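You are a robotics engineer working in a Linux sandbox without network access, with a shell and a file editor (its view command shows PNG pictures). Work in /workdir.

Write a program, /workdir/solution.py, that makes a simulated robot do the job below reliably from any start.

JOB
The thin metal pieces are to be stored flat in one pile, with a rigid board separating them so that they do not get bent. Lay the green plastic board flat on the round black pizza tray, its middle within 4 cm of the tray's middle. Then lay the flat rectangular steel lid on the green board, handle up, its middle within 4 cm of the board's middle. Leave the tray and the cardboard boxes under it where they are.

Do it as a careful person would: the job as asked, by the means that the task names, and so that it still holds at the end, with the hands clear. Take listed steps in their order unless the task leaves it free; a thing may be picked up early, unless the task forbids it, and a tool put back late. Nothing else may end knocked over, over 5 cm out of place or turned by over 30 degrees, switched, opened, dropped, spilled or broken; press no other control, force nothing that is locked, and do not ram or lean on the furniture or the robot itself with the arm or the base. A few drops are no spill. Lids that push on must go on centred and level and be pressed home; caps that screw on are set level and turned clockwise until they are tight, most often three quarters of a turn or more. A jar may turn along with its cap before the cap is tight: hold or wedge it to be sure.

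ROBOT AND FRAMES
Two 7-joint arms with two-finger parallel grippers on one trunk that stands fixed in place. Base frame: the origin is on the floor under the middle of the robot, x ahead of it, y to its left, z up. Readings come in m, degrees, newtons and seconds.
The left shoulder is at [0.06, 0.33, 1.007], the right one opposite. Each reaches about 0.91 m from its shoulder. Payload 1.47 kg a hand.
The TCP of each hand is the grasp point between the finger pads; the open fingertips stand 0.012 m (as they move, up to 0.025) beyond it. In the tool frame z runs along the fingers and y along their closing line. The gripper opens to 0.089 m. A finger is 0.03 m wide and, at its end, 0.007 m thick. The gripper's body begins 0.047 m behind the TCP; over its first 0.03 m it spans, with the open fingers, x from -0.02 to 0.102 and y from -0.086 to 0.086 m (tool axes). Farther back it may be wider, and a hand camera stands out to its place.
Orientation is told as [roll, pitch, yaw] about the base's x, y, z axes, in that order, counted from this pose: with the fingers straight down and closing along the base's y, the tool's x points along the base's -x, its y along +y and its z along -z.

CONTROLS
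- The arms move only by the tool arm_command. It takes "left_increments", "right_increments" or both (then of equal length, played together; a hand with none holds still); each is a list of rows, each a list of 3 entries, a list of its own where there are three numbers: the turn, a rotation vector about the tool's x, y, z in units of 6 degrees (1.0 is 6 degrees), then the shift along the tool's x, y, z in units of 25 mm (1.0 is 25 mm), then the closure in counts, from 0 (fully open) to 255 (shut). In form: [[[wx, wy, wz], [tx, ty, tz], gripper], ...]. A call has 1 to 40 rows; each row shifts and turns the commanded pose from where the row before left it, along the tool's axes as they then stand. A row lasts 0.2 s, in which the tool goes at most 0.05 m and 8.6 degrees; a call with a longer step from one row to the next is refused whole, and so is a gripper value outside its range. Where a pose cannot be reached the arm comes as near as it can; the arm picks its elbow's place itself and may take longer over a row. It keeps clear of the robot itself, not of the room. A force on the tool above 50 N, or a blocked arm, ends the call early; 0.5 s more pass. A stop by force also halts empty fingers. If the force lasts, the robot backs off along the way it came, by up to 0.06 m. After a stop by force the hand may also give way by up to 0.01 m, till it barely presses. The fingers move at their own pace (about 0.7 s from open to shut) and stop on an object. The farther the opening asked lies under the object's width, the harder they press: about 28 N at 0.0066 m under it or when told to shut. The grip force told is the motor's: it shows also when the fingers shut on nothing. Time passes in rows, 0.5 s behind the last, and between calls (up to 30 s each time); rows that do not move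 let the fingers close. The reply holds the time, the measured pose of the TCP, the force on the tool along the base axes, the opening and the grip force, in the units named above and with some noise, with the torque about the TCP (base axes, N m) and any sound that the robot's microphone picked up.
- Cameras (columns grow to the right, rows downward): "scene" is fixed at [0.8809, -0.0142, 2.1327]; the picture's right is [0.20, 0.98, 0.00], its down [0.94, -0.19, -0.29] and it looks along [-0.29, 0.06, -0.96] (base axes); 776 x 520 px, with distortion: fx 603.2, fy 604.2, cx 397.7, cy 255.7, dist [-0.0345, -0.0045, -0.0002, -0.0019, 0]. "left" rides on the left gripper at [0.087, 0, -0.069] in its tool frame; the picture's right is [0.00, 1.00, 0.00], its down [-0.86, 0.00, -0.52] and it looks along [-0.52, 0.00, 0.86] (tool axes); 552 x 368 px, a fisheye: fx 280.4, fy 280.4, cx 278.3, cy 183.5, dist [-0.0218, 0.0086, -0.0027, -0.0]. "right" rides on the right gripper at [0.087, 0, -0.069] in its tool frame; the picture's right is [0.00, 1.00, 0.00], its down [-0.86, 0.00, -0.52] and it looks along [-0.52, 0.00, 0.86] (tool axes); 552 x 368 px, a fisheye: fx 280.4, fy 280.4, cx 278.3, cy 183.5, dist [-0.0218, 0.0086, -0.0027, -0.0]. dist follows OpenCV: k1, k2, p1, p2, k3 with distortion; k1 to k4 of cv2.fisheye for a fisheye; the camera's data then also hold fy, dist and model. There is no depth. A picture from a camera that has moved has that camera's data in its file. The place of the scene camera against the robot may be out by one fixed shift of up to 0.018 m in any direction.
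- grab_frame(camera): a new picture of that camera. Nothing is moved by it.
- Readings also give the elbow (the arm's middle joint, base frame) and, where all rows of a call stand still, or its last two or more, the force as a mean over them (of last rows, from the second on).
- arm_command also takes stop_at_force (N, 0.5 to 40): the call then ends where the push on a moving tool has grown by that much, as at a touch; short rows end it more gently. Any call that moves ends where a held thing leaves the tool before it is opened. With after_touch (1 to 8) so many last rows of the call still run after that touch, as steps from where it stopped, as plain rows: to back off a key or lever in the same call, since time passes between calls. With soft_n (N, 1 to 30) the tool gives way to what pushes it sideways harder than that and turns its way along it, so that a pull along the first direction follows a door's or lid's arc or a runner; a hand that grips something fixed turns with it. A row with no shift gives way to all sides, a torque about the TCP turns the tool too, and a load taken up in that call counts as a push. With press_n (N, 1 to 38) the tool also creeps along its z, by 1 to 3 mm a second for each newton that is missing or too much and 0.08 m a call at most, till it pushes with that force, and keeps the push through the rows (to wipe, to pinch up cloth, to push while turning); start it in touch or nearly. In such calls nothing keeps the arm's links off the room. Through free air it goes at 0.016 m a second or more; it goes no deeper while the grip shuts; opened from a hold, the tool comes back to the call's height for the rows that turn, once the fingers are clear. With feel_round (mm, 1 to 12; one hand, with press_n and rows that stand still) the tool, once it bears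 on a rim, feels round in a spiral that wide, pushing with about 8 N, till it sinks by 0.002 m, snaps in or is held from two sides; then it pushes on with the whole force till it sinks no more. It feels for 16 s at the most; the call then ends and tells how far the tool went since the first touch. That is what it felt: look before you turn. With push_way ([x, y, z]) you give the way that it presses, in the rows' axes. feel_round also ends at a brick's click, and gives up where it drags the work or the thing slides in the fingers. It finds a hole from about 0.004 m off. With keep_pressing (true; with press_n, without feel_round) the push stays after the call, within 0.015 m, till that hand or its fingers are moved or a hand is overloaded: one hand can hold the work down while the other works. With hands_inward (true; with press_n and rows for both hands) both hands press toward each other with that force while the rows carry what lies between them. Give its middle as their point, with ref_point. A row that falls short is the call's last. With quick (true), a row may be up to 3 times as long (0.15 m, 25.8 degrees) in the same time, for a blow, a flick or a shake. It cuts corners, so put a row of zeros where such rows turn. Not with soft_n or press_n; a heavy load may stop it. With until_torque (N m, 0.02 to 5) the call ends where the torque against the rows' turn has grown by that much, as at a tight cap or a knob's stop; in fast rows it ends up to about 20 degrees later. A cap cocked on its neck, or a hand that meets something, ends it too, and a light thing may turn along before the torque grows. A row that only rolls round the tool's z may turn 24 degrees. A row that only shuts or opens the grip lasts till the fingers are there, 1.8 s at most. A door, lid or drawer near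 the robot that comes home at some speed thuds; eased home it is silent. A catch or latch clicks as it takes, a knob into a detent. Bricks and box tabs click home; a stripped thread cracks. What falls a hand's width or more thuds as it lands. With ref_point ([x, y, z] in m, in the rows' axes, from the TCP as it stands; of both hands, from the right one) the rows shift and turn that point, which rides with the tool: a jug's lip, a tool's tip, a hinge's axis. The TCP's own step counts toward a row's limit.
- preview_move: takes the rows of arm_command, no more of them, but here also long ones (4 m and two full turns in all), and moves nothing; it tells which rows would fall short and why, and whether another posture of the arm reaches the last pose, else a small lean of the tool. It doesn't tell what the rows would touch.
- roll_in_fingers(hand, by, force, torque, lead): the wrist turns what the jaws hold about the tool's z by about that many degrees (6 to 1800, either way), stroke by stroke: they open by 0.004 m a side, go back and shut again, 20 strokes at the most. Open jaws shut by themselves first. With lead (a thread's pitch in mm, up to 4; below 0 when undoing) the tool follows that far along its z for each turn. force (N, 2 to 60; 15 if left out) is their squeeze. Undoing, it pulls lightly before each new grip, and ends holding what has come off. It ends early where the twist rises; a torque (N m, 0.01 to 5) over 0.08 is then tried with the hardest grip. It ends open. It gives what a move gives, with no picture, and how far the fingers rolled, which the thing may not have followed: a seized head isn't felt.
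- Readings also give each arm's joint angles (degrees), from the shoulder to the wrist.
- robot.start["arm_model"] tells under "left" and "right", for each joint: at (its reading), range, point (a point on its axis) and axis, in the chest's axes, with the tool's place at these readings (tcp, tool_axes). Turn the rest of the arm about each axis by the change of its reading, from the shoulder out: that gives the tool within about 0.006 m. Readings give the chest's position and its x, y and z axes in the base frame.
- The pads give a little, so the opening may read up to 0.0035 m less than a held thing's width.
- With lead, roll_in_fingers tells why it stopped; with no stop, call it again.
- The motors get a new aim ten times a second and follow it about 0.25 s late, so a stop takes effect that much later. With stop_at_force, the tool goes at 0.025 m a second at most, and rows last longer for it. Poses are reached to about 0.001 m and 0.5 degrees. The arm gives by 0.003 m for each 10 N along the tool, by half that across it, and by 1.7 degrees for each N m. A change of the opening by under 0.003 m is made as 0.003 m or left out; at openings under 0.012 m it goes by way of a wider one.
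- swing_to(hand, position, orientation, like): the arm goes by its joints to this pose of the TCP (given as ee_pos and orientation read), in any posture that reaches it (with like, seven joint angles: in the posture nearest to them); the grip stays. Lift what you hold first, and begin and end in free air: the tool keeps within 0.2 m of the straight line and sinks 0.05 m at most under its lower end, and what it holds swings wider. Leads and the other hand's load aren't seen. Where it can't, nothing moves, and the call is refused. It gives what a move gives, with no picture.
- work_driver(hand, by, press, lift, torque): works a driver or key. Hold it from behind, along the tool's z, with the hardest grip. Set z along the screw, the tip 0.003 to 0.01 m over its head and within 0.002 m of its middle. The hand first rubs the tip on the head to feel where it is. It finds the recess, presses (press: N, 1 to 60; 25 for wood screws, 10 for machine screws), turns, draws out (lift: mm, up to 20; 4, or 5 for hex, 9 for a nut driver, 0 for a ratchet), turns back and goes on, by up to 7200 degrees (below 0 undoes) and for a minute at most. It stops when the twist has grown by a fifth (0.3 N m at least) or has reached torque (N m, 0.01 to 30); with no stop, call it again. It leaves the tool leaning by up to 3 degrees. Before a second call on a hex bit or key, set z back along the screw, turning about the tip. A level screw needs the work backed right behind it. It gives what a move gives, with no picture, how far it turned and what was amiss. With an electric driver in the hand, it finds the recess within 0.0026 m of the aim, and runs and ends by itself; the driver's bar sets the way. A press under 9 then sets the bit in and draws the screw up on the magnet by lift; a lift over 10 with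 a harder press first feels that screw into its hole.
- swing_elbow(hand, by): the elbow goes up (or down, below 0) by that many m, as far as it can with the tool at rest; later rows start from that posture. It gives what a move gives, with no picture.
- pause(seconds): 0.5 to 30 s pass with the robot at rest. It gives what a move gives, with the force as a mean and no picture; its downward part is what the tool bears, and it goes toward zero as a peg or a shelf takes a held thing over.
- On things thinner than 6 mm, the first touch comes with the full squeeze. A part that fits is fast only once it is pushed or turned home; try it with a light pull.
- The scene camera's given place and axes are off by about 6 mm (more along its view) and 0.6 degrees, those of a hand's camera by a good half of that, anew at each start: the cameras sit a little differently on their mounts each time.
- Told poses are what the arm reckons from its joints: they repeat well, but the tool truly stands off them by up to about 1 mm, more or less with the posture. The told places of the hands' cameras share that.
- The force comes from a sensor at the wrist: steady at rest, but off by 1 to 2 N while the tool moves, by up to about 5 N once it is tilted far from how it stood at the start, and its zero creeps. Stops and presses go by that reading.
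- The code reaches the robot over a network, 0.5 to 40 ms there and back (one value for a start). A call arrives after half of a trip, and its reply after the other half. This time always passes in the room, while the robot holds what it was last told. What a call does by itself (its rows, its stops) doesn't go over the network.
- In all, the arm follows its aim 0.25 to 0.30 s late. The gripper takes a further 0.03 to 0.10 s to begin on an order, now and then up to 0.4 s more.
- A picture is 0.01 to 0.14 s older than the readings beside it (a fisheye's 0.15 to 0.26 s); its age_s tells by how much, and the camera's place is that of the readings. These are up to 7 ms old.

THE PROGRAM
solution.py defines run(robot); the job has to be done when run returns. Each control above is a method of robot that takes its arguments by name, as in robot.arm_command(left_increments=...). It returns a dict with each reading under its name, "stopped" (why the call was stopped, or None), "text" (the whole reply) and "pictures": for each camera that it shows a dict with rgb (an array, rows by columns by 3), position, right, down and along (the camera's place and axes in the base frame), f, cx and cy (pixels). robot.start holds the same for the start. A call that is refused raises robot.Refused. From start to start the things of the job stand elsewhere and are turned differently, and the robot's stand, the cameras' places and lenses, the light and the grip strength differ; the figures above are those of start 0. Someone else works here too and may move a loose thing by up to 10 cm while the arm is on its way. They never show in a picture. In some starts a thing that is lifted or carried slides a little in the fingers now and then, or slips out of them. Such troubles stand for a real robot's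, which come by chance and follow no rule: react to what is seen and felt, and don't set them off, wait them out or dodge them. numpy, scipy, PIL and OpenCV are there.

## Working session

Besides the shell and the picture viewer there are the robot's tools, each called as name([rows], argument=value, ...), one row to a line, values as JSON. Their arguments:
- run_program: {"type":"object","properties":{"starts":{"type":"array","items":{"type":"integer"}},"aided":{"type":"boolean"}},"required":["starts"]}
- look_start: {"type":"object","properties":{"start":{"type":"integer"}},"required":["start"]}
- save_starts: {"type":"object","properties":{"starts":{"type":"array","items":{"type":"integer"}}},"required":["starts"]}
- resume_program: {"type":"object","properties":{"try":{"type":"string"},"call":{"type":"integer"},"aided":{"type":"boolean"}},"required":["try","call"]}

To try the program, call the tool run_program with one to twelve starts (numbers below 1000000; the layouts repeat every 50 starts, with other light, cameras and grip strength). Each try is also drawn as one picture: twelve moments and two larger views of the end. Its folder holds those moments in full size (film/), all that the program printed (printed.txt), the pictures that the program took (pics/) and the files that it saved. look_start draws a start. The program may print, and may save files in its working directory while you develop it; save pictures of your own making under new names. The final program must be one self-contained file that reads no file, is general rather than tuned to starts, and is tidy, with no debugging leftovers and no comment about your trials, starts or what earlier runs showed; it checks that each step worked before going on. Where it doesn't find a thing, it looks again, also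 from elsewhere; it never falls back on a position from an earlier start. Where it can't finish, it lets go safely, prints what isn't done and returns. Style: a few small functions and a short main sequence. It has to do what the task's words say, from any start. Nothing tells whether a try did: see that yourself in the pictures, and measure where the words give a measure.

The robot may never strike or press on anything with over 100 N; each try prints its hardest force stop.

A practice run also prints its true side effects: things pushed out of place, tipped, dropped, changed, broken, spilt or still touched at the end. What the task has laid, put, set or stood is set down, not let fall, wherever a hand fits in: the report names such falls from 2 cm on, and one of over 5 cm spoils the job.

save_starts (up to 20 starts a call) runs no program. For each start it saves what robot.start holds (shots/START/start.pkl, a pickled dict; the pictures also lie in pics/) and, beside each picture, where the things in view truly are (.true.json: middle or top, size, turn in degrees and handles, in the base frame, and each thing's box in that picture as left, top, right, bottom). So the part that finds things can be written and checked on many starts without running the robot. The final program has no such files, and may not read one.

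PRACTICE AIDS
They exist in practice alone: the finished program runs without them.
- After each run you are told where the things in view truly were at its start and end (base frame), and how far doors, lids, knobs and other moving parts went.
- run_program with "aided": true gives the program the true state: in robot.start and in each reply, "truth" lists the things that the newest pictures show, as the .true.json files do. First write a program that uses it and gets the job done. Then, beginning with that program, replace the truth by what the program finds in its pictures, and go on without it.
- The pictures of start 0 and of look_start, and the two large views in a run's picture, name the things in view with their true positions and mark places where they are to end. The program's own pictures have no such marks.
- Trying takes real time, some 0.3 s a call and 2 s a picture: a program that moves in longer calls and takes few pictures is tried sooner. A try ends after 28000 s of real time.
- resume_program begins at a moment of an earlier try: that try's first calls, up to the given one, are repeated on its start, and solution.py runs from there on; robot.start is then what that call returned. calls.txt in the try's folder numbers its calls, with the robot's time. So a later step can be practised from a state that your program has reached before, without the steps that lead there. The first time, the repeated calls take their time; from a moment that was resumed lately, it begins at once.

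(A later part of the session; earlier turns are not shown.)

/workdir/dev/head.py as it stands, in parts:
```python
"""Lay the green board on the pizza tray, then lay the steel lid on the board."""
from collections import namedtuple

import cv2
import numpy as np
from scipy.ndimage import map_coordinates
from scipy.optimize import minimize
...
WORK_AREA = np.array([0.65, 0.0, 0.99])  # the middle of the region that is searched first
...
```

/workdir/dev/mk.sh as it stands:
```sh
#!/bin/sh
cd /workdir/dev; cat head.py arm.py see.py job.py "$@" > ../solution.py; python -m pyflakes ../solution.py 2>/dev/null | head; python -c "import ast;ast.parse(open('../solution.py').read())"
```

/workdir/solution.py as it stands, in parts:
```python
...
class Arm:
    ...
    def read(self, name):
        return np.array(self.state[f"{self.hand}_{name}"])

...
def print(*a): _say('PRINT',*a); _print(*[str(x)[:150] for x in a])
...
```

```bash
cd /workdir/dev; cat see.py job.py
```

```text
# ---------------------------------------------------------------- seeing

# points and tangents: the outline in the thing's own frame; depth: how far its sides go down;
# tone: turns a picture into one in which that outline stands out; grain: the faintest edge there;
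# yaws: the turns to search; plain: points of the top face that show no edge.
Model = namedtuple("Model", "name points tangents depth tone grain yaws plain", defaults=[np.zeros((0, 3))])
CELL = 0.003
CLEARLY_SEEN = 0.45


def rectangle(length, width, corner):
    points, tangents = [], []
    for along, across, span, off in ((AHEAD, LEFT, length, width), (LEFT, AHEAD, width, length)):
        for side in (-1, 1):
            for s in np.linspace(corner - span / 2, span / 2 - corner, int(span / 0.008)):
                points.append(s * along + side * off / 2 * across)
                tangents.append(np.cross(UP, side * across))
    return np.array(points), np.array(tangents)


def lid_outline():
    points, tangents = rectangle(LID_LENGTH, LID_WIDTH, 0.004)
    bar = np.linspace(-0.5, 0.5, 36)[:, None] * BAR_LENGTH * AHEAD + BAR_HEIGHT * UP
    return np.r_[points, bar], np.r_[tangents, np.tile(AHEAD, (len(bar), 1))]


def lid_face():
    points = [[x, y, 0] for x in np.linspace(-0.135, 0.135, 15) for y in np.linspace(-0.065, 0.065, 7)]
    return np.array([p for p in points if abs(p[0]) > 0.07 or abs(p[1]) > 0.04])


def circle(radius):
    spokes = np.array([heading(a) for a in range(0, 360, 3)])
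    return radius * spokes, np.cross(UP, spokes)


def greenness(rgb):
    red, green, blue = rgb.transpose(2, 0, 1)
    return 100 * np.clip((green - np.maximum(red, blue)) / (green + 15), 0.02, 0.2)


def cardboardness(rgb):
    red, green, blue = rgb.transpose(2, 0, 1)
    return np.clip(np.minimum(red, 1.2 * green) - blue, 5, 70)


def brightness(rgb):
    return rgb.mean(axis=2)


BOARD = Model("board", *rectangle(BOARD_LENGTH, BOARD_WIDTH, 0.02), BOARD_THICKNESS, greenness, 0.7, range(0, 180, 3))
TRAY = Model("tray", *circle(TRAY_RADIUS), 0.0, cardboardness, 2.0, [0])
LID = Model("lid", *lid_outline(), 0.0, brightness, 0.3, range(0, 180, 2), lid_face())


def project(picture, points):
    """Columns and rows at which points of the base frame show in a picture."""
    x, y, z = (np.dot(points - picture["position"], picture[axis]) for axis in ("right", "down", "along"))
    k = picture["dist"]
    if picture["model"] == "fisheye":
        r = np.hypot(x, y) + 1e-9
        angle = np.arctan2(r, z)
        scale = angle * np.polyval([k[3], k[2], k[1], k[0], 1], np.minimum(angle, 1.4) ** 2) / r
        x, y = x * scale, y * scale
    else:
        x, y = x / z, y / z
        r2 = np.minimum(x * x + y * y, 1.5)
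        scale = np.polyval([k[4], k[1], k[0], 1], r2)
        x, y = (x * scale + 2 * k[2] * x * y + k[3] * (r2 + 2 * x * x),
                y * scale + 2 * k[3] * x * y + k[2] * (r2 + 2 * y * y))
    return picture["f"] * x + picture["cx"], picture["fy"] * y + picture["cy"]


def usable(picture):
    """The part of a picture that shows the room, not the hand's own fingers or the lens's edge."""
    rows, columns = np.indices(picture["rgb"].shape[:2])
    mask = np.ones(rows.shape, bool)
    if picture["model"] == "fisheye":
        off, down = columns - picture["cx"], rows - picture["cy"]
        between = (abs(off) < 900 * picture["gap"]) & (down < 150)
        mask = ((down < 22) | between) & (np.hypot(off, down) < 275)
    return mask.astype(np.float32)


def blur(image, sigma):
    if np.iscomplexobj(image):
        return blur(image.real, sigma) + 1j * blur(image.imag, sigma)
    return cv2.GaussianBlur(np.ascontiguousarray(image), (0, 0), sigma)


def edge_field(tone, mask, grain):
    """For each pixel, the squared direction of the edge there: size 1 on a clear edge, 0 on none."""
    down, across = np.gradient(blur(tone, 0.8))
    slope = across + 1j * down
    slope -= blur(slope, 4)
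    mask = cv2.erode(mask, np.ones((5, 5)), borderValue=0) > 0.99
    floor = grain + (1.5 * np.median(abs(slope[mask])) if mask.any() else 0)
    return mask * blur(slope ** 2, 1) / (blur(abs(slope) ** 2, 1) + floor ** 2)


def plane_edges(model, picture, grid):
    """A picture's edge field laid onto a plane, given as a grid of its points."""
    columns, rows = (m.astype(np.float32) for m in project(picture, grid))
    pixels_per_cell = picture["f"] * CELL / np.linalg.norm(grid.mean(axis=(0, 1)) - picture["position"])
    tone = blur(model.tone(picture["rgb"].astype(np.float32)), 0.35 * pixels_per_cell)
    tone = cv2.remap(tone, columns, rows, cv2.INTER_LINEAR, borderMode=cv2.BORDER_REPLICATE)
    return blur(edge_field(tone, cv2.remap(usable(picture), columns, rows, cv2.INTER_LINEAR), model.grain), 0.8)


def search(model, picture, plane, reach):
    """The place in a plane, within reach (m along its two axes), where the outline fits best."""
    margin = int(0.22 / CELL)
    u, v = (CELL * np.arange(-int(r / CELL) - margin, int(r / CELL) + margin + 1) for r in reach)
    grid = plane.at + u[None, :, None] * plane.axes[:, 0] + v[:, None, None] * plane.axes[:, 1]
    fields = {z: plane_edges(model, picture, grid + z * plane.axes[:, 2]) for z in set(model.points[:, 2])}
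    clutter, best = abs(fields[0]).astype(np.float32), (-np.inf, None)

    def under(field, point):
        i, j = np.rint(point[:2] / CELL).astype(int) + margin
        return field[j:j + len(v) - 2 * margin, i:i + len(u) - 2 * margin]

    for yaw in model.yaws:
        score, facing = -sum(under(clutter, point) for point in model.plain @ turned(yaw).T), {}
        for z, point, tangent in zip(model.points[:, 2], model.points @ turned(yaw).T, model.tangents @ turned(yaw).T):
            angle = round(2 * bearing(tangent)) % 360
            if (z, angle) not in facing:
                facing[z, angle] = -(fields[z] * np.exp(-1j * np.radians(angle))).real.astype(np.float32)
            score += under(facing[z, angle], point)
        j, i = np.unravel_index(score.argmax(), score.shape)
        if score[j, i] > best[0]:
            best = score[j, i], Place(grid[j + margin, i + margin], plane.axes @ turned(yaw))
    return best[1]


def sample(image, picture, place, points):
    """An image's values where points, given in a thing's own frame, show in the picture."""
    return map_coordinates(image, project(picture, place.at + points @ place.axes.T)[::-1], order=1)


def agreement(model, place, picture, field):
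    """How well each point of the outline lies on an edge of the picture, from -1 to 1."""
    points, tangents = place.at + model.points @ place.axes.T, model.tangents @ place.axes.T
    side_shows = np.sum(np.cross(tangents, place.axes[:, 2]) * (picture["position"] - points), axis=1) > 0
    points = points - model.depth * side_shows[:, None] * place.axes[:, 2]
    (u, v), (u2, v2) = project(picture, points), project(picture, points + 0.001 * tangents)
    direction = np.exp(2j * np.arctan2(v2 - v, u2 - u))
    return -(map_coordinates(field, [v, u], order=1) * direction.conj()).real


def clearness(model, place, picture, field):
    """The share of the outline in view that shows (of a handle too), less the share of the face that is not plain."""
    shows = agreement(model, place, picture, field) > 0.4
    in_view = sample(usable(picture), picture, place, model.points) > 0.5
    parts = [model.points[:, 2] == z for z in set(model.points[:, 2])]
    share = min(shows[part].sum() / max(in_view[part].sum(), 0.6 * part.sum()) for part in parts)
    return share - np.sum(sample(abs(field), picture, place, model.plain) > 0.4) / max(len(model.plain), 1)


def refine(model, picture, place):
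    """Fit a rough place to the picture's edges; gives how clearly the thing shows there, and the place."""
    field = edge_field(model.tone(picture["rgb"].astype(np.float32)), usable(picture), model.grain)
    sight = picture["position"] - place.at
    shifts = np.c_[place.axes[:, :2], 2 * sight / np.linalg.norm(sight)]

    def moved(x):
        turn = np.r_[x[4:] * 15, x[3] * 6] if slopes(place) else x[3] * 6 * UP
        return Place(place.at + shifts @ x[:3], place.axes @ Rotation.from_rotvec(turn).as_matrix())

    def misfit(x, softened):
        return 20 * np.sum(x[2:] ** 2) - agreement(model, moved(x), picture, softened).mean()

    x = np.zeros(6 if slopes(place) else 4)
    for sigma in (3, 1.2):
        simplex = x + 0.0015 * sigma * np.r_[np.zeros((1, len(x))), np.eye(len(x))]
        x = minimize(misfit, x, args=(blur(field, sigma),), method="Nelder-Mead",
                     options={"initial_simplex": simplex, "xatol": 1e-4, "fatol": 1e-4}).x
    return clearness(model, moved(x), picture, field), moved(x)


class Eyes:
    """The three cameras."""

    def __init__(self, robot, arms):
        self.robot, self.arms = robot, {arm.hand: arm for arm in arms}
        self.scene_shift = np.zeros(3)

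    def picture(self, camera):
        picture = self.robot.grab_frame(camera=camera)["pictures"][camera]
        if camera == "scene":
            return dict(picture, position=picture["position"] + self.scene_shift)
        return dict(picture, gap=self.arms[camera].gap)

    def find(self, model, cameras, planes, reach):
        """A thing's place in one of the planes, from the first camera that shows it clearly; else None."""
        for camera in cameras:
            picture = self.picture(camera)
            fits = [refine(model, picture, search(model, picture, plane, reach)) for plane in planes]
            seen, place = max(fits, key=lambda fit: fit[0] - 0.12 * slopes(fit[1]))
            if seen > CLEARLY_SEEN:
                return place
        return None

    def follow(self, model, cameras, place, reach=(0.13, 0.13)):
        """The place of a thing that is expected near the given one."""
        found = self.find(model, cameras, [place], reach)
        if found is None:
            raise Trouble(f"the {model.name} is not to be seen where it should be")
        return found


# ---------------------------------------------------------------- poses of the hands

def viewing(spot, aside):
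    """The pose in which a hand's camera, on the hand's far side, looks down from over a spot and a little aside."""
    along = np.array([-0.02, aside, -0.4]) / np.linalg.norm([0.02, aside, 0.4])
    right = np.cross(along, AHEAD) / np.linalg.norm(np.cross(along, AHEAD))
    axes = Rotation.from_matrix(np.c_[right, np.cross(along, right), along] @ CAMERA_AXES).as_matrix()
    return spot + 0.4 * UP - axes @ CAMERA_AT, axes


def board_grip(board, depth):
    """Fingers level, one over and one under the board, pointing at its middle from a depth inside its near edge."""
    fingers = heading(np.degrees(np.arcsin(np.clip((board.at[1] - 0.23) / 0.37, 0, 0.42))))
    back = np.min(np.array([BOARD_LENGTH, BOARD_WIDTH]) / 2 / (abs(fingers @ board.axes[:, :2]) + 1e-9)) - depth
    return board.at - back * fingers - BOARD_THICKNESS / 2 * UP, np.c_[np.cross(UP, fingers), UP, fingers]


def facing(place, toward):
    """The same place, turned end for end if that brings its cross axis nearer to a heading."""
    return place if place.axes[:, 1] @ heading(toward) > 0 else Place(place.at, place.axes @ turned(180))


def bar_grip(side, tilt):
    """The tool's axes in the lid's frame: camera to one side, wrist leaning over the bar and tilted along it."""
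    return turned(-LEAN, AHEAD) @ turned(tilt, LEFT) @ turned(90 - 90 * side) @ FINGERS_DOWN


def on_bar(lid, grip, short=0.0):
    """The pose of the hand in that grip on the lid's bar, or that far short of it."""
    axes = lid.axes @ grip
    return lid.at + BAR_HEIGHT * lid.axes[:, 2] - short * axes[:, 2], axes


def reach_aside(place, length, width):
    """How far a rectangle reaches from its middle to the left and right."""
    return abs(place.axes[1, :2]) @ [length / 2, width / 2]


def lies_on(upper, lower):
    return apart(upper.at, lower.at) < 0.025 and not slopes(upper)


def check_unmoved(before, after):
    turn = wrap(bearing(after.axes[:, 0]) - bearing(before.axes[:, 0]), 180)
    if apart(before.at, after.at) > 0.015 or abs(turn) > 6:
        raise Trouble("the board has moved")


# ---------------------------------------------------------------- the job

class Job:
    """The left hand holds its camera over the work; the right hand does the work."""

    def __init__(self, robot):
        self.left, self.arm = Arm(robot, "left"), Arm(robot, "right")
        self.robot, self.eyes = robot, Eyes(robot, [self.left, self.arm])
        self.board = self.board_start = self.tray = None
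        self.pile_top = WORK_AREA[2]

    def look_for(self, model, planes, reach, viewpoints):
        """Search with a hand's camera from one viewpoint after the other, and with the other cameras too."""
        for arm, spot in viewpoints:
            arm.swing(*viewing(spot, 0), [bearing(spot - SHOULDER[arm.hand]), -20, 0, 100, 0, 80, 0])
            found = self.eyes.find(model, [arm.hand, "scene"], planes, reach)
            if found:
                return found
        raise Trouble(f"the {model.name} is not to be seen")

    def survey(self):
        """Find board and tray, and bring the scene camera into line with the left hand's."""
        area = [level(WORK_AREA)], (0.25, 0.7)
        viewpoints = [(arm, WORK_AREA + [-0.12, y, 0]) for arm, y in ((self.arm, -0.3), (self.left, 0.35), (self.left, 0.15))]
        tray, board = (self.eyes.find(model, ["scene"], *area) or self.look_for(model, *area, viewpoints)
                       for model in (TRAY, BOARD))
        spot = np.array([tray.at[0] - 0.1, 0.8 * board.at[1] + 0.2 * tray.at[1], board.at[2]])
        self.left.swing(*viewing(spot, -0.07), [-10, -25, 0, 95, 15, 80, 0])
        self.tray = self.eyes.follow(TRAY, ["left", "scene"], tray)
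        self.board = self.eyes.follow(BOARD, ["left", "scene"], board)
        self.board_start, self.pile_top = self.board.at, self.board.at[2]
        from_above = self.eyes.find(TRAY, ["scene"], [self.tray], (0.04, 0.04))
        if from_above:
            self.eyes.scene_shift += self.tray.at - from_above.at

    def see_board(self, raised=0.0):
        plane = level(at_height(self.board.at, self.board_start[2] + raised))
        self.board = self.eyes.follow(BOARD, ["left", "scene"], plane, (0.15, 0.45))
        return self.board

    def let_go(self):
        """Set down what is still held, and draw the hand back and up."""
        arm, clear = self.arm, self.pile_top + 0.14
        if arm.holds():
            arm.set_down(0.2, 5)
        if arm.at[2] < clear - 0.02:
            back = arm.at - 0.075 * arm.axes[:, 2]
            arm.play(arm.rows([(back, arm.axes), (np.array([min(back[0], 0.5), back[1], clear]), arm.axes)], 0.015))

    def take_board(self, depth, height):
        """Reach round the board's near edge, feel for its top, grip it and lift it."""
        arm = self.arm
        at, axes = board_grip(self.see_board(), depth)
        front = (at - (depth + 0.045) * axes[:, 2]) * [1, 0.6, 1]  # toward the robot's middle the arm has room
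        arm.swing(front + 0.12 * UP, axes, [63, 20, 11, 110, -115, 65, 45])
        arm.set_gap(0.07)
        check_unmoved(self.board, self.see_board())
        arm.move(front, axes)
        arm.move(at, axes, guard=8)
        check_unmoved(self.board, self.see_board())
        if not arm.touch(at - 0.055 * UP, axes, 4):
            raise Trouble("the upper finger does not meet the board")
        arm.move(at_height(at, arm.at[2] + (arm.gap - BOARD_THICKNESS) / 2), axes, step=0.01)
        arm.lift(BOARD_THICKNESS, height, 4)

    def put_board(self):
        if not self.arm.set_down(0.06, 6):
            raise Trouble("the board was not set down")
        self.pile_top = self.arm.at[2] + BOARD_THICKNESS / 2
        self.let_go()

    def draw_out_board(self):
        """Bring the board's near edge far enough over its support for a deep, firm grip."""
        if self.board_start[0] - self.see_board().at[0] < 0.02:
            self.take_board(0.015, 0.012)
            self.arm.move(self.arm.at + (self.board_start[0] - 0.028 - self.board.at[0]) * AHEAD, self.arm.axes, 0.008)
            self.put_board()
        if self.board_start[0] - self.see_board().at[0] < 0.02:
            raise Trouble("the board has not come forward")

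    def carry_board(self):
        """Lay the board on the tray, its near edge standing out so that the lower finger has room."""
        arm = self.arm
        self.take_board(0.03, CARRY_HEIGHT)
        if apart(self.board.at, self.tray.at) > 0.3:
            self.tray = self.eyes.follow(TRAY, ["left", "scene"], self.tray)
        goal = self.tray.at - OVERHANG * AHEAD
        for _ in range(2):
            board = self.see_board(CARRY_HEIGHT)
            square = turned(wrap(90 - bearing(board.axes[:, 0]), 180))
            arm.move(at_height(goal + square @ (arm.at - board.at), arm.at[2]), square @ arm.axes, step=0.012)
        self.put_board()
        if apart(self.see_board().at, goal) > 0.02:
            raise Trouble("the board does not lie where it was set down")

    def push_board(self):
        """Slide the board to the tray's middle with both fingertips."""
        arm, axes = self.arm, turned(180) @ FINGERS_DOWN
        board = self.see_board()
        if self.tray.at[0] - board.at[0] > 0.01:
            edge = at_height(board.at - (BOARD_WIDTH + FINGER_WIDTH) / 2 * AHEAD, self.pile_top + 0.002)
            arm.swing(edge - 0.03 * AHEAD + 0.14 * UP, axes, [40, 0, 0, 100, 0, 90, 35])
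            arm.set_gap(FULL_GAP)
            check_unmoved(board, self.see_board())
            arm.move(edge - 0.03 * AHEAD, axes)
            arm.move(edge + at_height(self.tray.at - board.at, 0), axes, step=0.005, guard=15)
            arm.move(arm.at - 0.02 * AHEAD, axes)
            self.let_go()
        self.check_board()

    def find_lid(self):
        """The lid lies on the counter or, after a slip, on the board or against its edge."""
        board = self.board = self.eyes.find(BOARD, ["left", "scene"], [self.board], (0.12, 0.12)) or self.board
        counter = self.tray.at + [-0.05, -0.42, LID_THICKNESS - RIM_OVER_COUNTER]
        edge = board.at + [-0.05, -reach_aside(board, BOARD_LENGTH, BOARD_WIDTH), LID_THICKNESS]
        planes = [level(counter), level(board.at + LID_THICKNESS * UP)]
        planes += [Place(edge, turned(slope, AHEAD)) for slope in (23, 31, 41, 53)]
        spots = counter + [[-0.08, 0.07, 0.01], [-0.1, 0.22, 0.01], [-0.04, -0.05, 0.01]]
        self.arm.set_gap(FULL_GAP)
        lid = self.look_for(LID, planes, (0.16, 0.2), [(self.arm, spot) for spot in spots])
        beside_pile = board.at[1] - lid.at[1] < 0.31
        return facing(lid, 200 if beside_pile else bearing(SHOULDER["right"] - lid.at))

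    def lid_route(self, lid, grip, at):
        """From the grip to just over the board's middle: up clear of the pile, then in from its near side."""
        low, board = at + 0.015 * UP, facing(self.board, 180)
        if lid.at[2] < self.pile_top - 0.09:
            room = reach_aside(board, BOARD_LENGTH, BOARD_WIDTH) + max(reach_aside(lid, LID_LENGTH, LID_WIDTH), 0.11)
            low[:2] = min(low[0], self.tray.at[0] - LANE), board.at[1] - room - 0.045
        high = self.pile_top + LID_THICKNESS + BAR_HEIGHT + 0.035
        return [(low, lid.axes @ grip), (at_height(low, high), turned(bearing(lid.axes[:, 0])) @ grip),
                (np.array([low[0], board.at[1], high]), board.axes @ grip),
                (at_height(board.at, high), board.axes @ grip)]

    def hover_over(self, lid):
        """Bring the open fingers near the lid's bar in a grip that reaches all the way; gives that grip."""
        arm, lane = self.arm, [self.tray.at[0] - LANE, np.inf, np.inf]
        toward, way = bearing(lid.axes[:, 1]) % 360, bearing(lid.at - SHOULDER["right"])
        side = 1 if toward > 135 else -1
        at, axes = on_bar(lid, bar_grip(side, 0))
        ready = np.array([min(self.tray.at[0] - 0.17, 0.52), at[1], max(self.pile_top + 0.15, at[2] + 0.1)])
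        arm.swing(ready, axes, [way, 0, 0, 90, 0, 85, way + 90 * side + 180 - toward])
        arm.set_gap(0.045)
        for tilt in np.array([0, 12, 24]) * np.sign((SHOULDER["right"] - lid.at) @ lid.axes[:, 0]):
            grip = bar_grip(side, tilt)
            hover, axes = on_bar(lid, grip, 0.14)
            path = [(np.minimum(hover, lane), axes), on_bar(lid, grip, -0.025)] + self.lid_route(lid, grip, at)
            if arm.reaches(path):
                arm.move(*path[0])
                return grip
        raise Trouble("the lid is out of reach")

    def take_lid(self, lid):
        """Feel down till the fingertips meet the lid, grip its bar and lift it; gives the route to the board."""
        arm, grip = self.arm, self.hover_over(lid)
        lid = facing(self.eyes.find(LID, ["right", "scene"], [lid], (0.13, 0.13)) or lid, bearing(lid.axes[:, 1]))
        arm.move(*on_bar(lid, grip, 0.05), guard=5)
        arm.touch(*on_bar(lid, grip, 0.012), 3)
        arm.move(arm.at - 0.003 * arm.axes[:, 2], arm.axes)
        for gap in (0.014, 0.024):  # centre the bar between the fingers, then free it again
            arm.set_gap(gap)
        arm.touch(*on_bar(lid, grip, -0.025), 3)
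        route = self.lid_route(lid, grip, arm.at)
        arm.lift(BAR_THICKNESS, 0.015, 1.2)
        return route

    def carry_lid(self):
        """Lay the lid on the middle of the board, their long sides in line."""
        lid = self.find_lid()
        if lies_on(lid, self.board):
            return
        for pose in self.take_lid(lid):
            self.arm.move(*pose, step=0.012)
        if not self.arm.set_down(0.06, 4):
            raise Trouble("the lid was not set down on the board")
        self.let_go()
        lid = self.eyes.follow(LID, ["left", "scene"], Place(self.board.at + LID_THICKNESS * UP, self.board.axes))
        if not lies_on(lid, self.see_board()):
            raise Trouble("the lid is off the board's middle")

    def check_board(self):
        if apart(self.see_board().at, self.tray.at) > 0.03:
            raise Trouble("the board is off the tray's middle")

    def attempt(self, step):
        """Do a step, beginning it anew from a clear hand when something goes wrong; tells whether it worked."""
        for _ in range(TRIES):
            try:
                step()
                return True
            except (Trouble, self.robot.Refused) as trouble:
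                print(f"Trouble: {trouble}")
                self.let_go()
        return False


def run(robot):
    job = Job(robot)
    steps = [("find the board and the tray", job.survey),
             ("draw the board forward", job.draw_out_board),
             ("lay the board on the tray", job.carry_board),
             ("push it to the tray's middle", job.push_board),
             ("lay the lid on the board", job.carry_lid),
             ("check the pile", job.check_board)]
    while steps and job.attempt(steps[0][1]):
        steps.pop(0)
    if steps:
        print("Not done:", "; ".join(words for words, _ in steps))
    else:
        print("The board lies on the tray and the lid on the board.")
```

```bash
cd /workdir; cat dev/lg.py; cat dev/devlog.py; ls runs | tail -20; ls runs/022_start79; cat runs/022_start79/printed.txt | tail -20
```

```text
import sys,re
d,a,b=sys.argv[1],float(sys.argv[2]),float(sys.argv[3]); t=0
for l in open(f'/workdir/runs/{d}/log.txt'):
    m=re.match(r'\s+(arm_c|pause|swing) ([\d.]+)',l)
    if m: t=float(m[2])
    if a<=t<=b:
        l=re.sub(r' M \[.*?\]','',l.strip()); l=re.sub(r' q \[.*?\]','',l); l=re.sub(r'stopped in row (\d+) \(\w+ hand\): ',r'STOP\1 ',l).replace(', ',' ').replace('the force on the tool changed by as much as','F')
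        print(l[:135])


# ---- dev logging
import pickle as _pk, time as _tm
_LOG=[]; _F=open('log.txt','w'); _TRUTH={}
_NAMES={'board':'prep board','tray':'pizza tray','lid':'pan lid'}
def _say(*a): _F.write(' '.join(map(str,a))+'\n'); _F.flush()
def _wrap(robot):
    class W:
        Refused=robot.Refused; start=robot.start
        def __getattr__(s,n):
            f=getattr(robot,n)
            def g(**k):
                try: r=f(**k)
                except robot.Refused as e: _say('   REFUSED',n,e); raise
                if n=='grab_frame':
                    c=k['camera']; _LOG.append(dict(cam=c,pic=r['pictures'][c],truth=r.get('truth'),t=r.get('t'),fits=[]))
                elif n=='preview_move': _say('   preview',r['text'][:300])
                else:
                    h=k.get('hand') or ('left' if 'left_increments' in k else 'right')
                    _say('  ',n[:5],r['t'],h[0],r[h+'_ee_pos'],'F',r[h+'_force'],'M',r[h+'_moment'],'gap',r[h+'_finger_gap'],r[h+'_finger_force'],'q',[round(q) for q in r[h+'_joint angles']],(r['stopped'] or '')[:100],r.get('sound',''))
                return r
            return g
    return W()
_refine=refine
def refine(model,picture,place):
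    q,p=_refine(model,picture,place); e=_LOG[-1]; txt=''
    for t in e['truth'] or []:
        if t['name']==_NAMES[model.name]:
            c=np.array(t['centre'])+[0,0,-.013 if model.name=='lid' else .009]; y=t['yaw']+(90 if model.name=='lid' else 0)
            txt=f"err {np.rint((p.at-c)*1000).astype(int).tolist()} {0 if model.name=='tray' else wrap(bearing(p.axes[:,0])-y,180):.1f} true {t['centre']} tilt {t['tilt']}"
    e['gap']=picture.get('gap'); e['fits'].append((model.name,q,tuple(p),tuple(place))); e['shift']=picture['position']-np.array(e['pic']['position'])
    _say(f"      see#{len(_LOG)-1} {e['cam']} {model.name} {q:.2f} {p.at.round(3).tolist()} yaw {wrap(bearing(p.axes[:,0]),180):.0f} tilt {np.degrees(np.arccos(min(1,p.axes[2,2]))):.0f}",txt)
    return q,p
_run=run; _print=print
def print(*a): _say('PRINT',*a); _print(*[str(x)[:150] for x in a])
def run(robot):
    try: _run(_wrap(robot))
    finally: _pk.dump(_LOG,open('log.pkl','wb'))
019_start62
019_start63
019_start73
020_start69
020_start78
021_start60
021_start61
021_start78
022_start102
022_start61
022_start64
022_start66
022_start68
022_start70
022_start71
022_start72
022_start74
022_start76
022_start77
022_start79
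calls.txt
film
film.png
log.pkl
log.txt
pics
printed.txt
solution.py
Trouble: the fingers closed to 0.0133 m, not to 0.008 m
The board lies on the tray and the lid on the board.
```

```bash
cd /workdir; grep -n "Trouble\|LID\|lid" runs/022_start79/log.txt | head -60 | cut -c1-260
```

```text
65:      see#21 right lid 0.86 [0.606, -0.349, 0.884] yaw 1 tilt 0 err [3, 1, -1] -0.1 true [0.603, -0.35, 0.898] tilt 0
66:      see#21 right lid -0.17 [0.64, -0.028, 0.996] yaw 90 tilt 0 err [37, 322, 111] 88.9 true [0.603, -0.35, 0.898] tilt 0
67:      see#21 right lid 0.93 [0.606, -0.35, 0.886] yaw 1 tilt 4 err [3, 0, 1] -0.2 true [0.603, -0.35, 0.898] tilt 0
68:      see#21 right lid 0.93 [0.606, -0.35, 0.885] yaw 1 tilt 4 err [3, 0, 0] -0.2 true [0.603, -0.35, 0.898] tilt 0
69:      see#21 right lid 0.93 [0.606, -0.35, 0.885] yaw 1 tilt 4 err [3, 0, 0] -0.2 true [0.603, -0.35, 0.898] tilt 0
70:      see#21 right lid 0.13 [0.708, -0.117, 1.042] yaw 1 tilt 49 err [105, 233, 157] -0.0 true [0.603, -0.35, 0.898] tilt 0
75:      see#22 right lid 0.77 [0.608, -0.349, 0.883] yaw 1 tilt 0 err [5, 1, -2] 0.2 true [0.603, -0.35, 0.898] tilt 0
84:PRINT Trouble: the fingers closed to 0.0133 m, not to 0.008 m
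93:      see#24 right lid 0.76 [0.66, -0.348, 0.883] yaw 6 tilt 0 err [5, 0, -2] 0.2 true [0.655, -0.348, 0.898] tilt 1
94:      see#24 right lid -0.12 [0.641, -0.031, 0.999] yaw 90 tilt 0 err [-14, 317, 114] 84.0 true [0.655, -0.348, 0.898] tilt 1
95:      see#24 right lid 0.74 [0.661, -0.349, 0.887] yaw 6 tilt 7 err [6, -1, 2] 0.5 true [0.655, -0.348, 0.898] tilt 1
96:      see#24 right lid 0.68 [0.652, -0.351, 0.898] yaw 5 tilt 8 err [-3, -3, 13] -1.2 true [0.655, -0.348, 0.898] tilt 1
97:      see#24 right lid 0.75 [0.661, -0.349, 0.885] yaw 7 tilt 8 err [6, -1, 0] 0.5 true [0.655, -0.348, 0.898] tilt 1
98:      see#24 right lid 0.44 [0.656, -0.261, 0.945] yaw 9 tilt 34 err [1, 87, 60] 2.8 true [0.655, -0.348, 0.898] tilt 1
103:      see#25 right lid 0.77 [0.652, -0.349, 0.886] yaw 7 tilt 0 err [-3, -1, 1] 0.5 true [0.655, -0.348, 0.898] tilt 1
123:      see#26 left lid 0.78 [0.686, 0.004, 0.992] yaw -89 tilt 0 err [5, 5, -8] 0.5 true [0.681, -0.001, 1.013] tilt 1
126:PRINT The board lies on the tray and the lid on the board.
```

```bash
cd /workdir; sed -n 60,126p runs/022_start79/log.txt | cut -c1-230; for s in 61 70 102; do echo == $s; grep -n "right lid .* tilt 0 err\|PRINT" runs/022_start$s/log.txt | cut -c1-160; done
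```

```text
   arm_c 101.5 r [0.5002, -0.0047, 1.1333] F [0.1, -0.4, -0.2] M [0.06, 0.02, -0.01] gap 0.0884 0.1 q [36, 18, 0, 67, 0, 96, 37]  
      see#19 left board 0.99 [0.679, -0.005, 0.986] yaw -90 tilt 0 err [5, 3, -9] 0.3 true [0.674, -0.008, 0.986] tilt 0
      see#20 left board 0.98 [0.679, -0.005, 0.985] yaw -90 tilt 0 err [5, 3, -10] 0.3 true [0.674, -0.008, 0.986] tilt 0
   arm_c 102.7 r [0.5001, -0.0048, 1.134] F [0.1, -0.4, 0.1] M [0.06, 0.01, -0.01] gap 0.0884 0.0 q [36, 18, 0, 67, 0, 96, 37]  
   swing 105.3 r [0.5021, -0.3543, 1.1819] F [-0.6, -0.8, -0.1] M [0.12, -0.08, 0.04] gap 0.0884 0.1 q [-18, -27, 10, 118, 10, 61, -10]  
      see#21 right lid 0.86 [0.606, -0.349, 0.884] yaw 1 tilt 0 err [3, 1, -1] -0.1 true [0.603, -0.35, 0.898] tilt 0
      see#21 right lid -0.17 [0.64, -0.028, 0.996] yaw 90 tilt 0 err [37, 322, 111] 88.9 true [0.603, -0.35, 0.898] tilt 0
      see#21 right lid 0.93 [0.606, -0.35, 0.886] yaw 1 tilt 4 err [3, 0, 1] -0.2 true [0.603, -0.35, 0.898] tilt 0
      see#21 right lid 0.93 [0.606, -0.35, 0.885] yaw 1 tilt 4 err [3, 0, 0] -0.2 true [0.603, -0.35, 0.898] tilt 0
      see#21 right lid 0.93 [0.606, -0.35, 0.885] yaw 1 tilt 4 err [3, 0, 0] -0.2 true [0.603, -0.35, 0.898] tilt 0
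      see#21 right lid 0.13 [0.708, -0.117, 1.042] yaw 1 tilt 49 err [105, 233, 157] -0.0 true [0.603, -0.35, 0.898] tilt 0
   swing 109.6 r [0.505, -0.3492, 1.1439] F [0.1, -0.2, 0.1] M [0.06, 0.02, 0.0] gap 0.0884 0.0 q [-13, -5, 21, 95, -20, 92, 7]  
   arm_c 110.8 r [0.5049, -0.3493, 1.144] F [0.1, -0.1, 0.3] M [0.05, 0.01, 0.0] gap 0.0452 0.1 q [-13, -5, 21, 95, -20, 92, 7]  
   preview every row is in reach
   arm_c 112.6 r [0.5956, -0.2959, 1.0401] F [0.3, -0.3, 0.3] M [0.08, 0.04, 0.0] gap 0.0452 0.0 q [-7, 15, 24, 89, -28, 84, 20]  
      see#22 right lid 0.77 [0.608, -0.349, 0.883] yaw 1 tilt 0 err [5, 1, -2] 0.2 true [0.603, -0.35, 0.898] tilt 0
   arm_c 118.0 r [0.6073, -0.3299, 0.9547] F [0.2, -0.1, 0.5] M [0.07, 0.02, 0.0] gap 0.0452 0.1 q [-9, 18, 21, 98, -30, 71, 21]  
   arm_c 122.3 r [0.6076, -0.3444, 0.9195] F [0.2, -0.1, 0.3] M [0.05, 0.03, 0.0] gap 0.0452 0.1 q [-10, 20, 20, 102, -32, 66, 22]  
   arm_c 123.3 r [0.6078, -0.3432, 0.9225] F [0.1, -0.1, 0.1] M [0.04, 0.02, -0.01] gap 0.0452 0.1 q [-10, 20, 20, 101, -31, 66, 21]  
   arm_c 124.4 r [0.6078, -0.3429, 0.9224] F [0.0, -0.3, 0.2] M [0.06, 0.0, 0.0] gap 0.0139 0.1 q [-10, 20, 20, 101, -31, 66, 21]  
   arm_c 125.4 r [0.6078, -0.3429, 0.9224] F [0.0, -0.3, 0.1] M [0.07, 0.0, 0.0] gap 0.0241 0.0 q [-10, 20, 20, 101, -31, 66, 21]  
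   arm_c 127.3 r [0.6079, -0.3468, 0.9144] F [-0.2, -0.6, 0.8] M [0.1, 0.0, 0.01] gap 0.0241 0.0 q [-10, 20, 19, 102, -31, 65, 22] stopped in row 7 (right hand): the force on the tool changed by as much as was asked; the commanded
   pause 128.4 r [0.608, -0.3466, 0.9144] F [-0.2, -0.5, 0.4] M [0.09, -0.02, 0.02] gap 0.0241 0.0 q [-10, 20, 19, 102, -32, 65, 22]  
   arm_c 129.4 r [0.6087, -0.3464, 0.916] F [-0.4, -0.4, 2.9] M [0.51, -0.02, -0.17] gap 0.0133 27.6 q [-11, 20, 20, 102, -31, 65, 21]  
PRINT Trouble: the fingers closed to 0.0133 m, not to 0.008 m
   pause 130.5 r [0.6088, -0.3464, 0.9161] F [-0.4, -0.3, 2.7] M [0.49, -0.05, -0.18] gap 0.0133 27.7 q [-11, 20, 20, 102, -31, 65, 21]  
   arm_c 131.9 r [0.6092, -0.3465, 0.9172] F [0.0, -0.3, 3.8] M [0.54, -0.06, -0.23] gap 0.0125 27.7 q [-11, 20, 19, 102, -30, 65, 21] stopped in row 4 (right hand): the force on the tool changed by as much as was asked; the comma
   pause 133.0 r [0.6092, -0.3464, 0.9174] F [0.0, -0.2, 4.1] M [0.57, -0.02, -0.19] gap 0.0128 27.8 q [-11, 20, 19, 102, -30, 65, 21]  
   arm_c 133.9 r [0.6083, -0.3469, 0.9151] F [0.0, -0.1, 0.1] M [0.05, -0.01, 0.01] gap 0.0267 0.1 q [-10, 20, 19, 102, -31, 66, 21]  
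   arm_c 138.3 r [0.4985, -0.319, 1.1333] F [0.1, -0.4, -0.1] M [0.07, 0.02, 0.0] gap 0.0267 0.1 q [-8, -5, 20, 97, -20, 92, 10]  
      see#23 left board 0.98 [0.679, -0.005, 0.985] yaw -90 tilt 0 err [5, 3, -10] 0.3 true [0.674, -0.008, 0.986] tilt 0
   arm_c 139.6 r [0.4986, -0.319, 1.1338] F [0.1, -0.2, 0.2] M [0.06, 0.01, 0.0] gap 0.0887 0.1 q [-8, -5, 21, 97, -20, 92, 10]  
   swing 141.0 r [0.502, -0.3547, 1.1819] F [-0.1, -0.7, 0.0] M [0.11, -0.05, 0.03] gap 0.0887 0.0 q [-19, -27, 11, 117, 10, 62, -10]  
      see#24 right lid 0.76 [0.66, -0.348, 0.883] yaw 6 tilt 0 err [5, 0, -2] 0.2 true [0.655, -0.348, 0.898] tilt 1
      see#24 right lid -0.12 [0.641, -0.031, 0.999] yaw 90 tilt 0 err [-14, 317, 114] 84.0 true [0.655, -0.348, 0.898] tilt 1
      see#24 right lid 0.74 [0.661, -0.349, 0.887] yaw 6 tilt 7 err [6, -1, 2] 0.5 true [0.655, -0.348, 0.898] tilt 1
      see#24 right lid 0.68 [0.652, -0.351, 0.898] yaw 5 tilt 8 err [-3, -3, 13] -1.2 true [0.655, -0.348, 0.898] tilt 1
      see#24 right lid 0.75 [0.661, -0.349, 0.885] yaw 7 tilt 8 err [6, -1, 0] 0.5 true [0.655, -0.348, 0.898] tilt 1
      see#24 right lid 0.44 [0.656, -0.261, 0.945] yaw 9 tilt 34 err [1, 87, 60] 2.8 true [0.655, -0.348, 0.898] tilt 1
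   swing 144.8 r [0.5057, -0.3475, 1.1444] F [0.0, -0.1, 0.2] M [0.04, 0.01, 0.0] gap 0.0887 0.0 q [-12, -6, 20, 97, -20, 89, 2]  
   arm_c 146.0 r [0.5058, -0.3475, 1.1444] F [0.1, -0.1, 0.3] M [0.05, 0.01, 0.0] gap 0.0452 0.0 q [-12, -6, 20, 97, -20, 89, 2]  
   preview every row is in reach
   arm_c 148.5 r [0.5942, -0.2966, 1.0382] F [0.0, -0.2, 0.1] M [0.06, 0.0, 0.01] gap 0.0452 0.1 q [-7, 13, 23, 92, -27, 81, 15]  
      see#25 right lid 0.77 [0.652, -0.349, 0.886] yaw 7 tilt 0 err [-3, -1, 1] 0.5 true [0.655, -0.348, 0.898] tilt 1
   arm_c 153.6 r [0.6494, -0.3307, 0.9581] F [-0.1, 0.3, 0.3] M [-0.01, -0.03, 0.01] gap 0.0452 0.1 q [-8, 25, 20, 88, -32, 72, 15]  
   arm_c 158.9 r [0.6507, -0.3442, 0.9227] F [0.1, -0.1, 0.2] M [0.05, 0.01, 0.01] gap 0.0452 0.0 q [-9, 26, 18, 92, -33, 67, 16]  
   arm_c 159.7 r [0.651, -0.3426, 0.9245] F [0.0, -0.2, 0.2] M [0.06, 0.01, 0.0] gap 0.0452 0.1 q [-8, 27, 18, 92, -33, 68, 16]  
   arm_c 160.9 r [0.6512, -0.3426, 0.9253] F [0.1, -0.1, 0.0] M [0.04, 0.01, 0.0] gap 0.0145 0.0 q [-8, 26, 18, 92, -33, 68, 16]  
   arm_c 161.8 r [0.6512, -0.3426, 0.9253] F [0.0, -0.2, 0.0] M [0.05, 0.0, 0.01] gap 0.0244 0.0 q [-8, 26, 18, 92, -33, 68, 16]  
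   arm_c 164.1 r [0.6516, -0.3473, 0.9145] F [-0.2, -0.2, 1.0] M [0.05, 0.01, 0.0] gap 0.0244 0.0 q [-8, 27, 18, 92, -34, 66, 16] stopped in row 9 (right hand): the force on the tool changed by as much as was asked; the commanded 
   pause 165.2 r [0.6517, -0.3471, 0.9145] F [0.1, -0.2, 0.7] M [0.05, 0.02, -0.01] gap 0.0244 0.2 q [-8, 27, 18, 93, -34, 66, 16]  
   arm_c 166.4 r [0.6512, -0.3476, 0.9143] F [-0.4, -0.6, 0.2] M [0.09, -0.12, -0.03] gap 0.0075 27.9 q [-9, 27, 18, 93, -33, 66, 16]  
   arm_c 167.8 r [0.6513, -0.347, 0.9295] F [0.0, -0.2, -1.9] M [0.06, 0.0, 0.0] gap 0.0075 27.8 q [-9, 26, 18, 92, -33, 68, 15]  
   pause 168.9 r [0.6513, -0.3471, 0.9295] F [0.0, -0.1, -1.9] M [0.06, 0.0, 0.0] gap 0.0075 28.0 q [-9, 26, 18, 92, -32, 68, 15]  
   arm_c 170.4 r [0.5952, -0.3311, 0.9294] F [0.1, 0.1, -1.9] M [0.03, 0.03, -0.01] gap 0.0075 28.0 q [-9, 16, 19, 106, -30, 64, 18]  
   arm_c 173.2 r [0.5947, -0.3303, 1.0601] F [0.0, -0.1, -2.1] M [0.04, 0.0, 0.0] gap 0.0075 28.3 q [-8, 11, 20, 91, -26, 82, 10]  
   arm_c 179.4 r [0.5953, -0.0051, 1.0592] F [-0.4, -0.6, -2.0] M [0.09, -0.05, 0.02] gap 0.0075 28.2 q [3, 18, 38, 88, -28, 62, -41]  
   arm_c 181.3 r [0.6792, -0.0044, 1.0605] F [-0.5, -0.1, -1.7] M [0.04, -0.04, -0.01] gap 0.0075 28.0 q [10, 35, 34, 64, -34, 69, -47]  
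   arm_c 185.7 r [0.6801, -0.004, 1.0295] F [-0.7, -0.7, -1.4] M [0.12, -0.06, 0.02] gap 0.0075 27.8 q [9, 35, 34, 70, -34, 64, -45] stopped in row 19 (right hand): the force on the tool changed by as much as was asked; the comman
   pause 186.8 r [0.6794, -0.0041, 1.0298] F [-0.2, -0.5, -2.3] M [0.08, -0.04, 0.01] gap 0.0075 27.3 q [9, 35, 34, 70, -34, 64, -45]  
   arm_c 187.7 r [0.6799, -0.004, 1.03] F [-0.2, -0.5, -0.1] M [0.09, -0.04, 0.01] gap 0.0215 0.1 q [9, 35, 34, 69, -34, 64, -45]  
   pause 188.9 r [0.6798, -0.004, 1.0298] F [-0.2, -0.5, 0.0] M [0.09, -0.03, 0.01] gap 0.0215 0.0 q [9, 35, 34, 69, -34, 64, -45]  
   arm_c 192.6 r [0.4996, -0.004, 1.1326] F [-0.2, -0.7, -0.2] M [0.1, -0.04, 0.02] gap 0.0215 0.0 q [3, 0, 39, 96, -16, 68, -45]  
      see#26 left lid 0.78 [0.686, 0.004, 0.992] yaw -89 tilt 0 err [5, 5, -8] 0.5 true [0.681, -0.001, 1.013] tilt 1
      see#27 left board 0.97 [0.679, -0.005, 0.986] yaw -90 tilt 0 err [5, 3, -9] 0.3 true [0.674, -0.008, 0.986] tilt 0
      see#28 left board 0.99 [0.678, -0.005, 0.986] yaw -90 tilt 0 err [4, 3, -9] 0.2 true [0.674, -0.008, 0.986] tilt 0
PRINT The board lies on the tray and the lid on the board.
== 61
65:      see#21 right lid 0.90 [0.62, -0.382, 0.889] yaw 82 tilt 0 err [4, 1, 4] -0.1 true [0.616, -0.383, 0.898] tilt 0
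66:      see#21 right lid -0.04 [0.638, -0.027, 0.993] yaw -90 tilt 0 err [22, 356, 108] 8.2 true [0.616, -0.383, 0.898] tilt 0
75:      see#22 right lid 0.58 [0.617, -0.387, 0.886] yaw 82 tilt 0 err [1, -4, 1] -0.1 true [0.616, -0.383, 0.898] tilt 0
84:PRINT Trouble: the fingers closed to 0.0000 m, not to 0.008 m
90:      see#24 right lid 0.73 [0.652, -0.477, 0.885] yaw 82 tilt 0 err [6, 0, 0] -0.4 true [0.646, -0.477, 0.898] tilt 1
91:      see#24 right lid -0.06 [0.637, -0.029, 0.997] yaw -89 tilt 0 err [-9, 448, 112] 8.7 true [0.646, -0.477, 0.898] tilt 1
100:      see#25 right lid 0.71 [0.65, -0.484, 0.887] yaw 81 tilt 0 err [4, -7, 2] -0.9 true [0.646, -0.477, 0.898] tilt 1
123:PRINT The board lies on the tray and the lid on the board.
== 70
65:      see#21 right lid 0.81 [0.62, -0.419, 0.873] yaw -9 tilt 0 err [4, 4, -12] 0.5 true [0.616, -0.423, 0.898] tilt 0
66:      see#21 right lid -0.12 [0.634, -0.085, 1.011] yaw -90 tilt 0 err [18, 338, 126] -80.9 true [0.616, -0.423, 0.898] tilt 0
75:      see#22 right lid 0.74 [0.616, -0.425, 0.873] yaw -8 tilt 0 err [0, -2, -12] 0.6 true [0.616, -0.423, 0.898] tilt 0
84:PRINT Trouble: the fingers closed to 0.0000 m, not to 0.008 m
90:      see#24 right lid 0.72 [0.671, -0.486, 0.87] yaw -9 tilt 0 err [7, -2, -15] 0.2 true [0.664, -0.484, 0.898] tilt 1
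91:      see#24 right lid -0.04 [0.635, -0.068, 0.986] yaw -90 tilt 0 err [-29, 416, 101] -80.9 true [0.664, -0.484, 0.898] tilt 1
100:      see#25 right lid 0.78 [0.657, -0.486, 0.872] yaw -9 tilt 0 err [-7, -2, -13] 0.3 true [0.664, -0.484, 0.898] tilt 1
123:PRINT The board lies on the tray and the lid on the board.
== 102
65:      see#21 right lid 0.92 [0.635, -0.4, 0.872] yaw -89 tilt 0 err [-3, 0, -13] 0.0 true [0.638, -0.4, 0.898] tilt 0
66:      see#21 right lid -0.10 [0.681, -0.08, 0.984] yaw -90 tilt 0 err [43, 320, 99] -0.7 true [0.638, -0.4, 0.898] tilt 0
84:PRINT Trouble: the fingers closed to 0.0000 m, not to 0.008 m
90:      see#24 right lid 0.89 [0.653, -0.487, 0.873] yaw -89 tilt 0 err [-2, -2, -12] 0.7 true [0.655, -0.485, 0.898] tilt 1
91:      see#24 right lid 0.14 [0.72, -0.264, 1.0] yaw 1 tilt 0 err [65, 221, 115] -89.4 true [0.655, -0.485, 0.898] tilt 1
100:      see#25 right lid 0.63 [0.658, -0.477, 0.876] yaw -90 tilt 0 err [3, 8, -9] 0.3 true [0.655, -0.485, 0.898] tilt 1
123:PRINT The board lies on the tray and the lid on the board.
```

```bash
cd /workdir/dev; ./mk.sh; cd ..; wc -l solution.py; awk 'length>120{print FILENAME": "FNR": "length}' solution.py; python -m pyflakes solution.py; grep -n "open(\|pickle\|truth" solution.py; python - <<'E'
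import ast,re
src=open('/workdir/solution.py').read()
t=ast.parse(src)
names=set()
for n in ast.walk(t):
    if isinstance(n,(ast.FunctionDef,ast.ClassDef)): names.add(n.name)
for n in t.body:
    if isinstance(n,ast.Assign):
        for x in ast.walk(n.targets[0]):
            if isinstance(x,ast.Name): names.add(x.id)
print([n for n in names if len(re.findall(r'\b'+n+r'\b',src))<2])
E
```

```text
640 solution.py
solution.py: 454: 126
['run']
python3.13: No module named pyflakes
```

```bash
cd /workdir/dev; python - <<'E'
s=open('job.py').read()
old='''        viewpoints = [(arm, WORK_AREA + [-0.12, y, 0]) for arm, y in ((self.arm, -0.3), (self.left, 0.35), (self.left, 0.15))]
'''
new='''        sides = (self.arm, -0.3), (self.left, 0.35), (self.left, 0.15)
        viewpoints = [(arm, WORK_AREA + [-0.12, y, 0]) for arm, y in sides]
'''
assert old in s
open('job.py','w').write(s.replace(old,new))
s=open('head.py').read()
old='"""Lay the green board on the pizza tray, then lay the steel lid on the board."""\n'
new='''"""Lay the green board on the pizza tray, then lay the steel lid on the board.

Things are found by fitting their outlines to the edges in the pictures. The board is taken by its
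near edge, laid on the tray and pushed to the middle; the lid is carried by the bar of its handle.
"""
'''
assert old in s
open('head.py','w').write(s.replace(old,new))
E
./mk.sh; cd ..; awk 'length>120{print FILENAME": "FNR": "length}' solution.py; head -8 solution.py; cp solution.py dev/final_candidate1.py
```

```text
"""Lay the green board on the pizza tray, then lay the steel lid on the board.

Things are found by fitting their outlines to the edges in the pictures. The board is taken by its
near edge, laid on the tray and pushed to the middle; the lid is carried by the bar of its handle.
"""
from collections import namedtuple

import cv2
```

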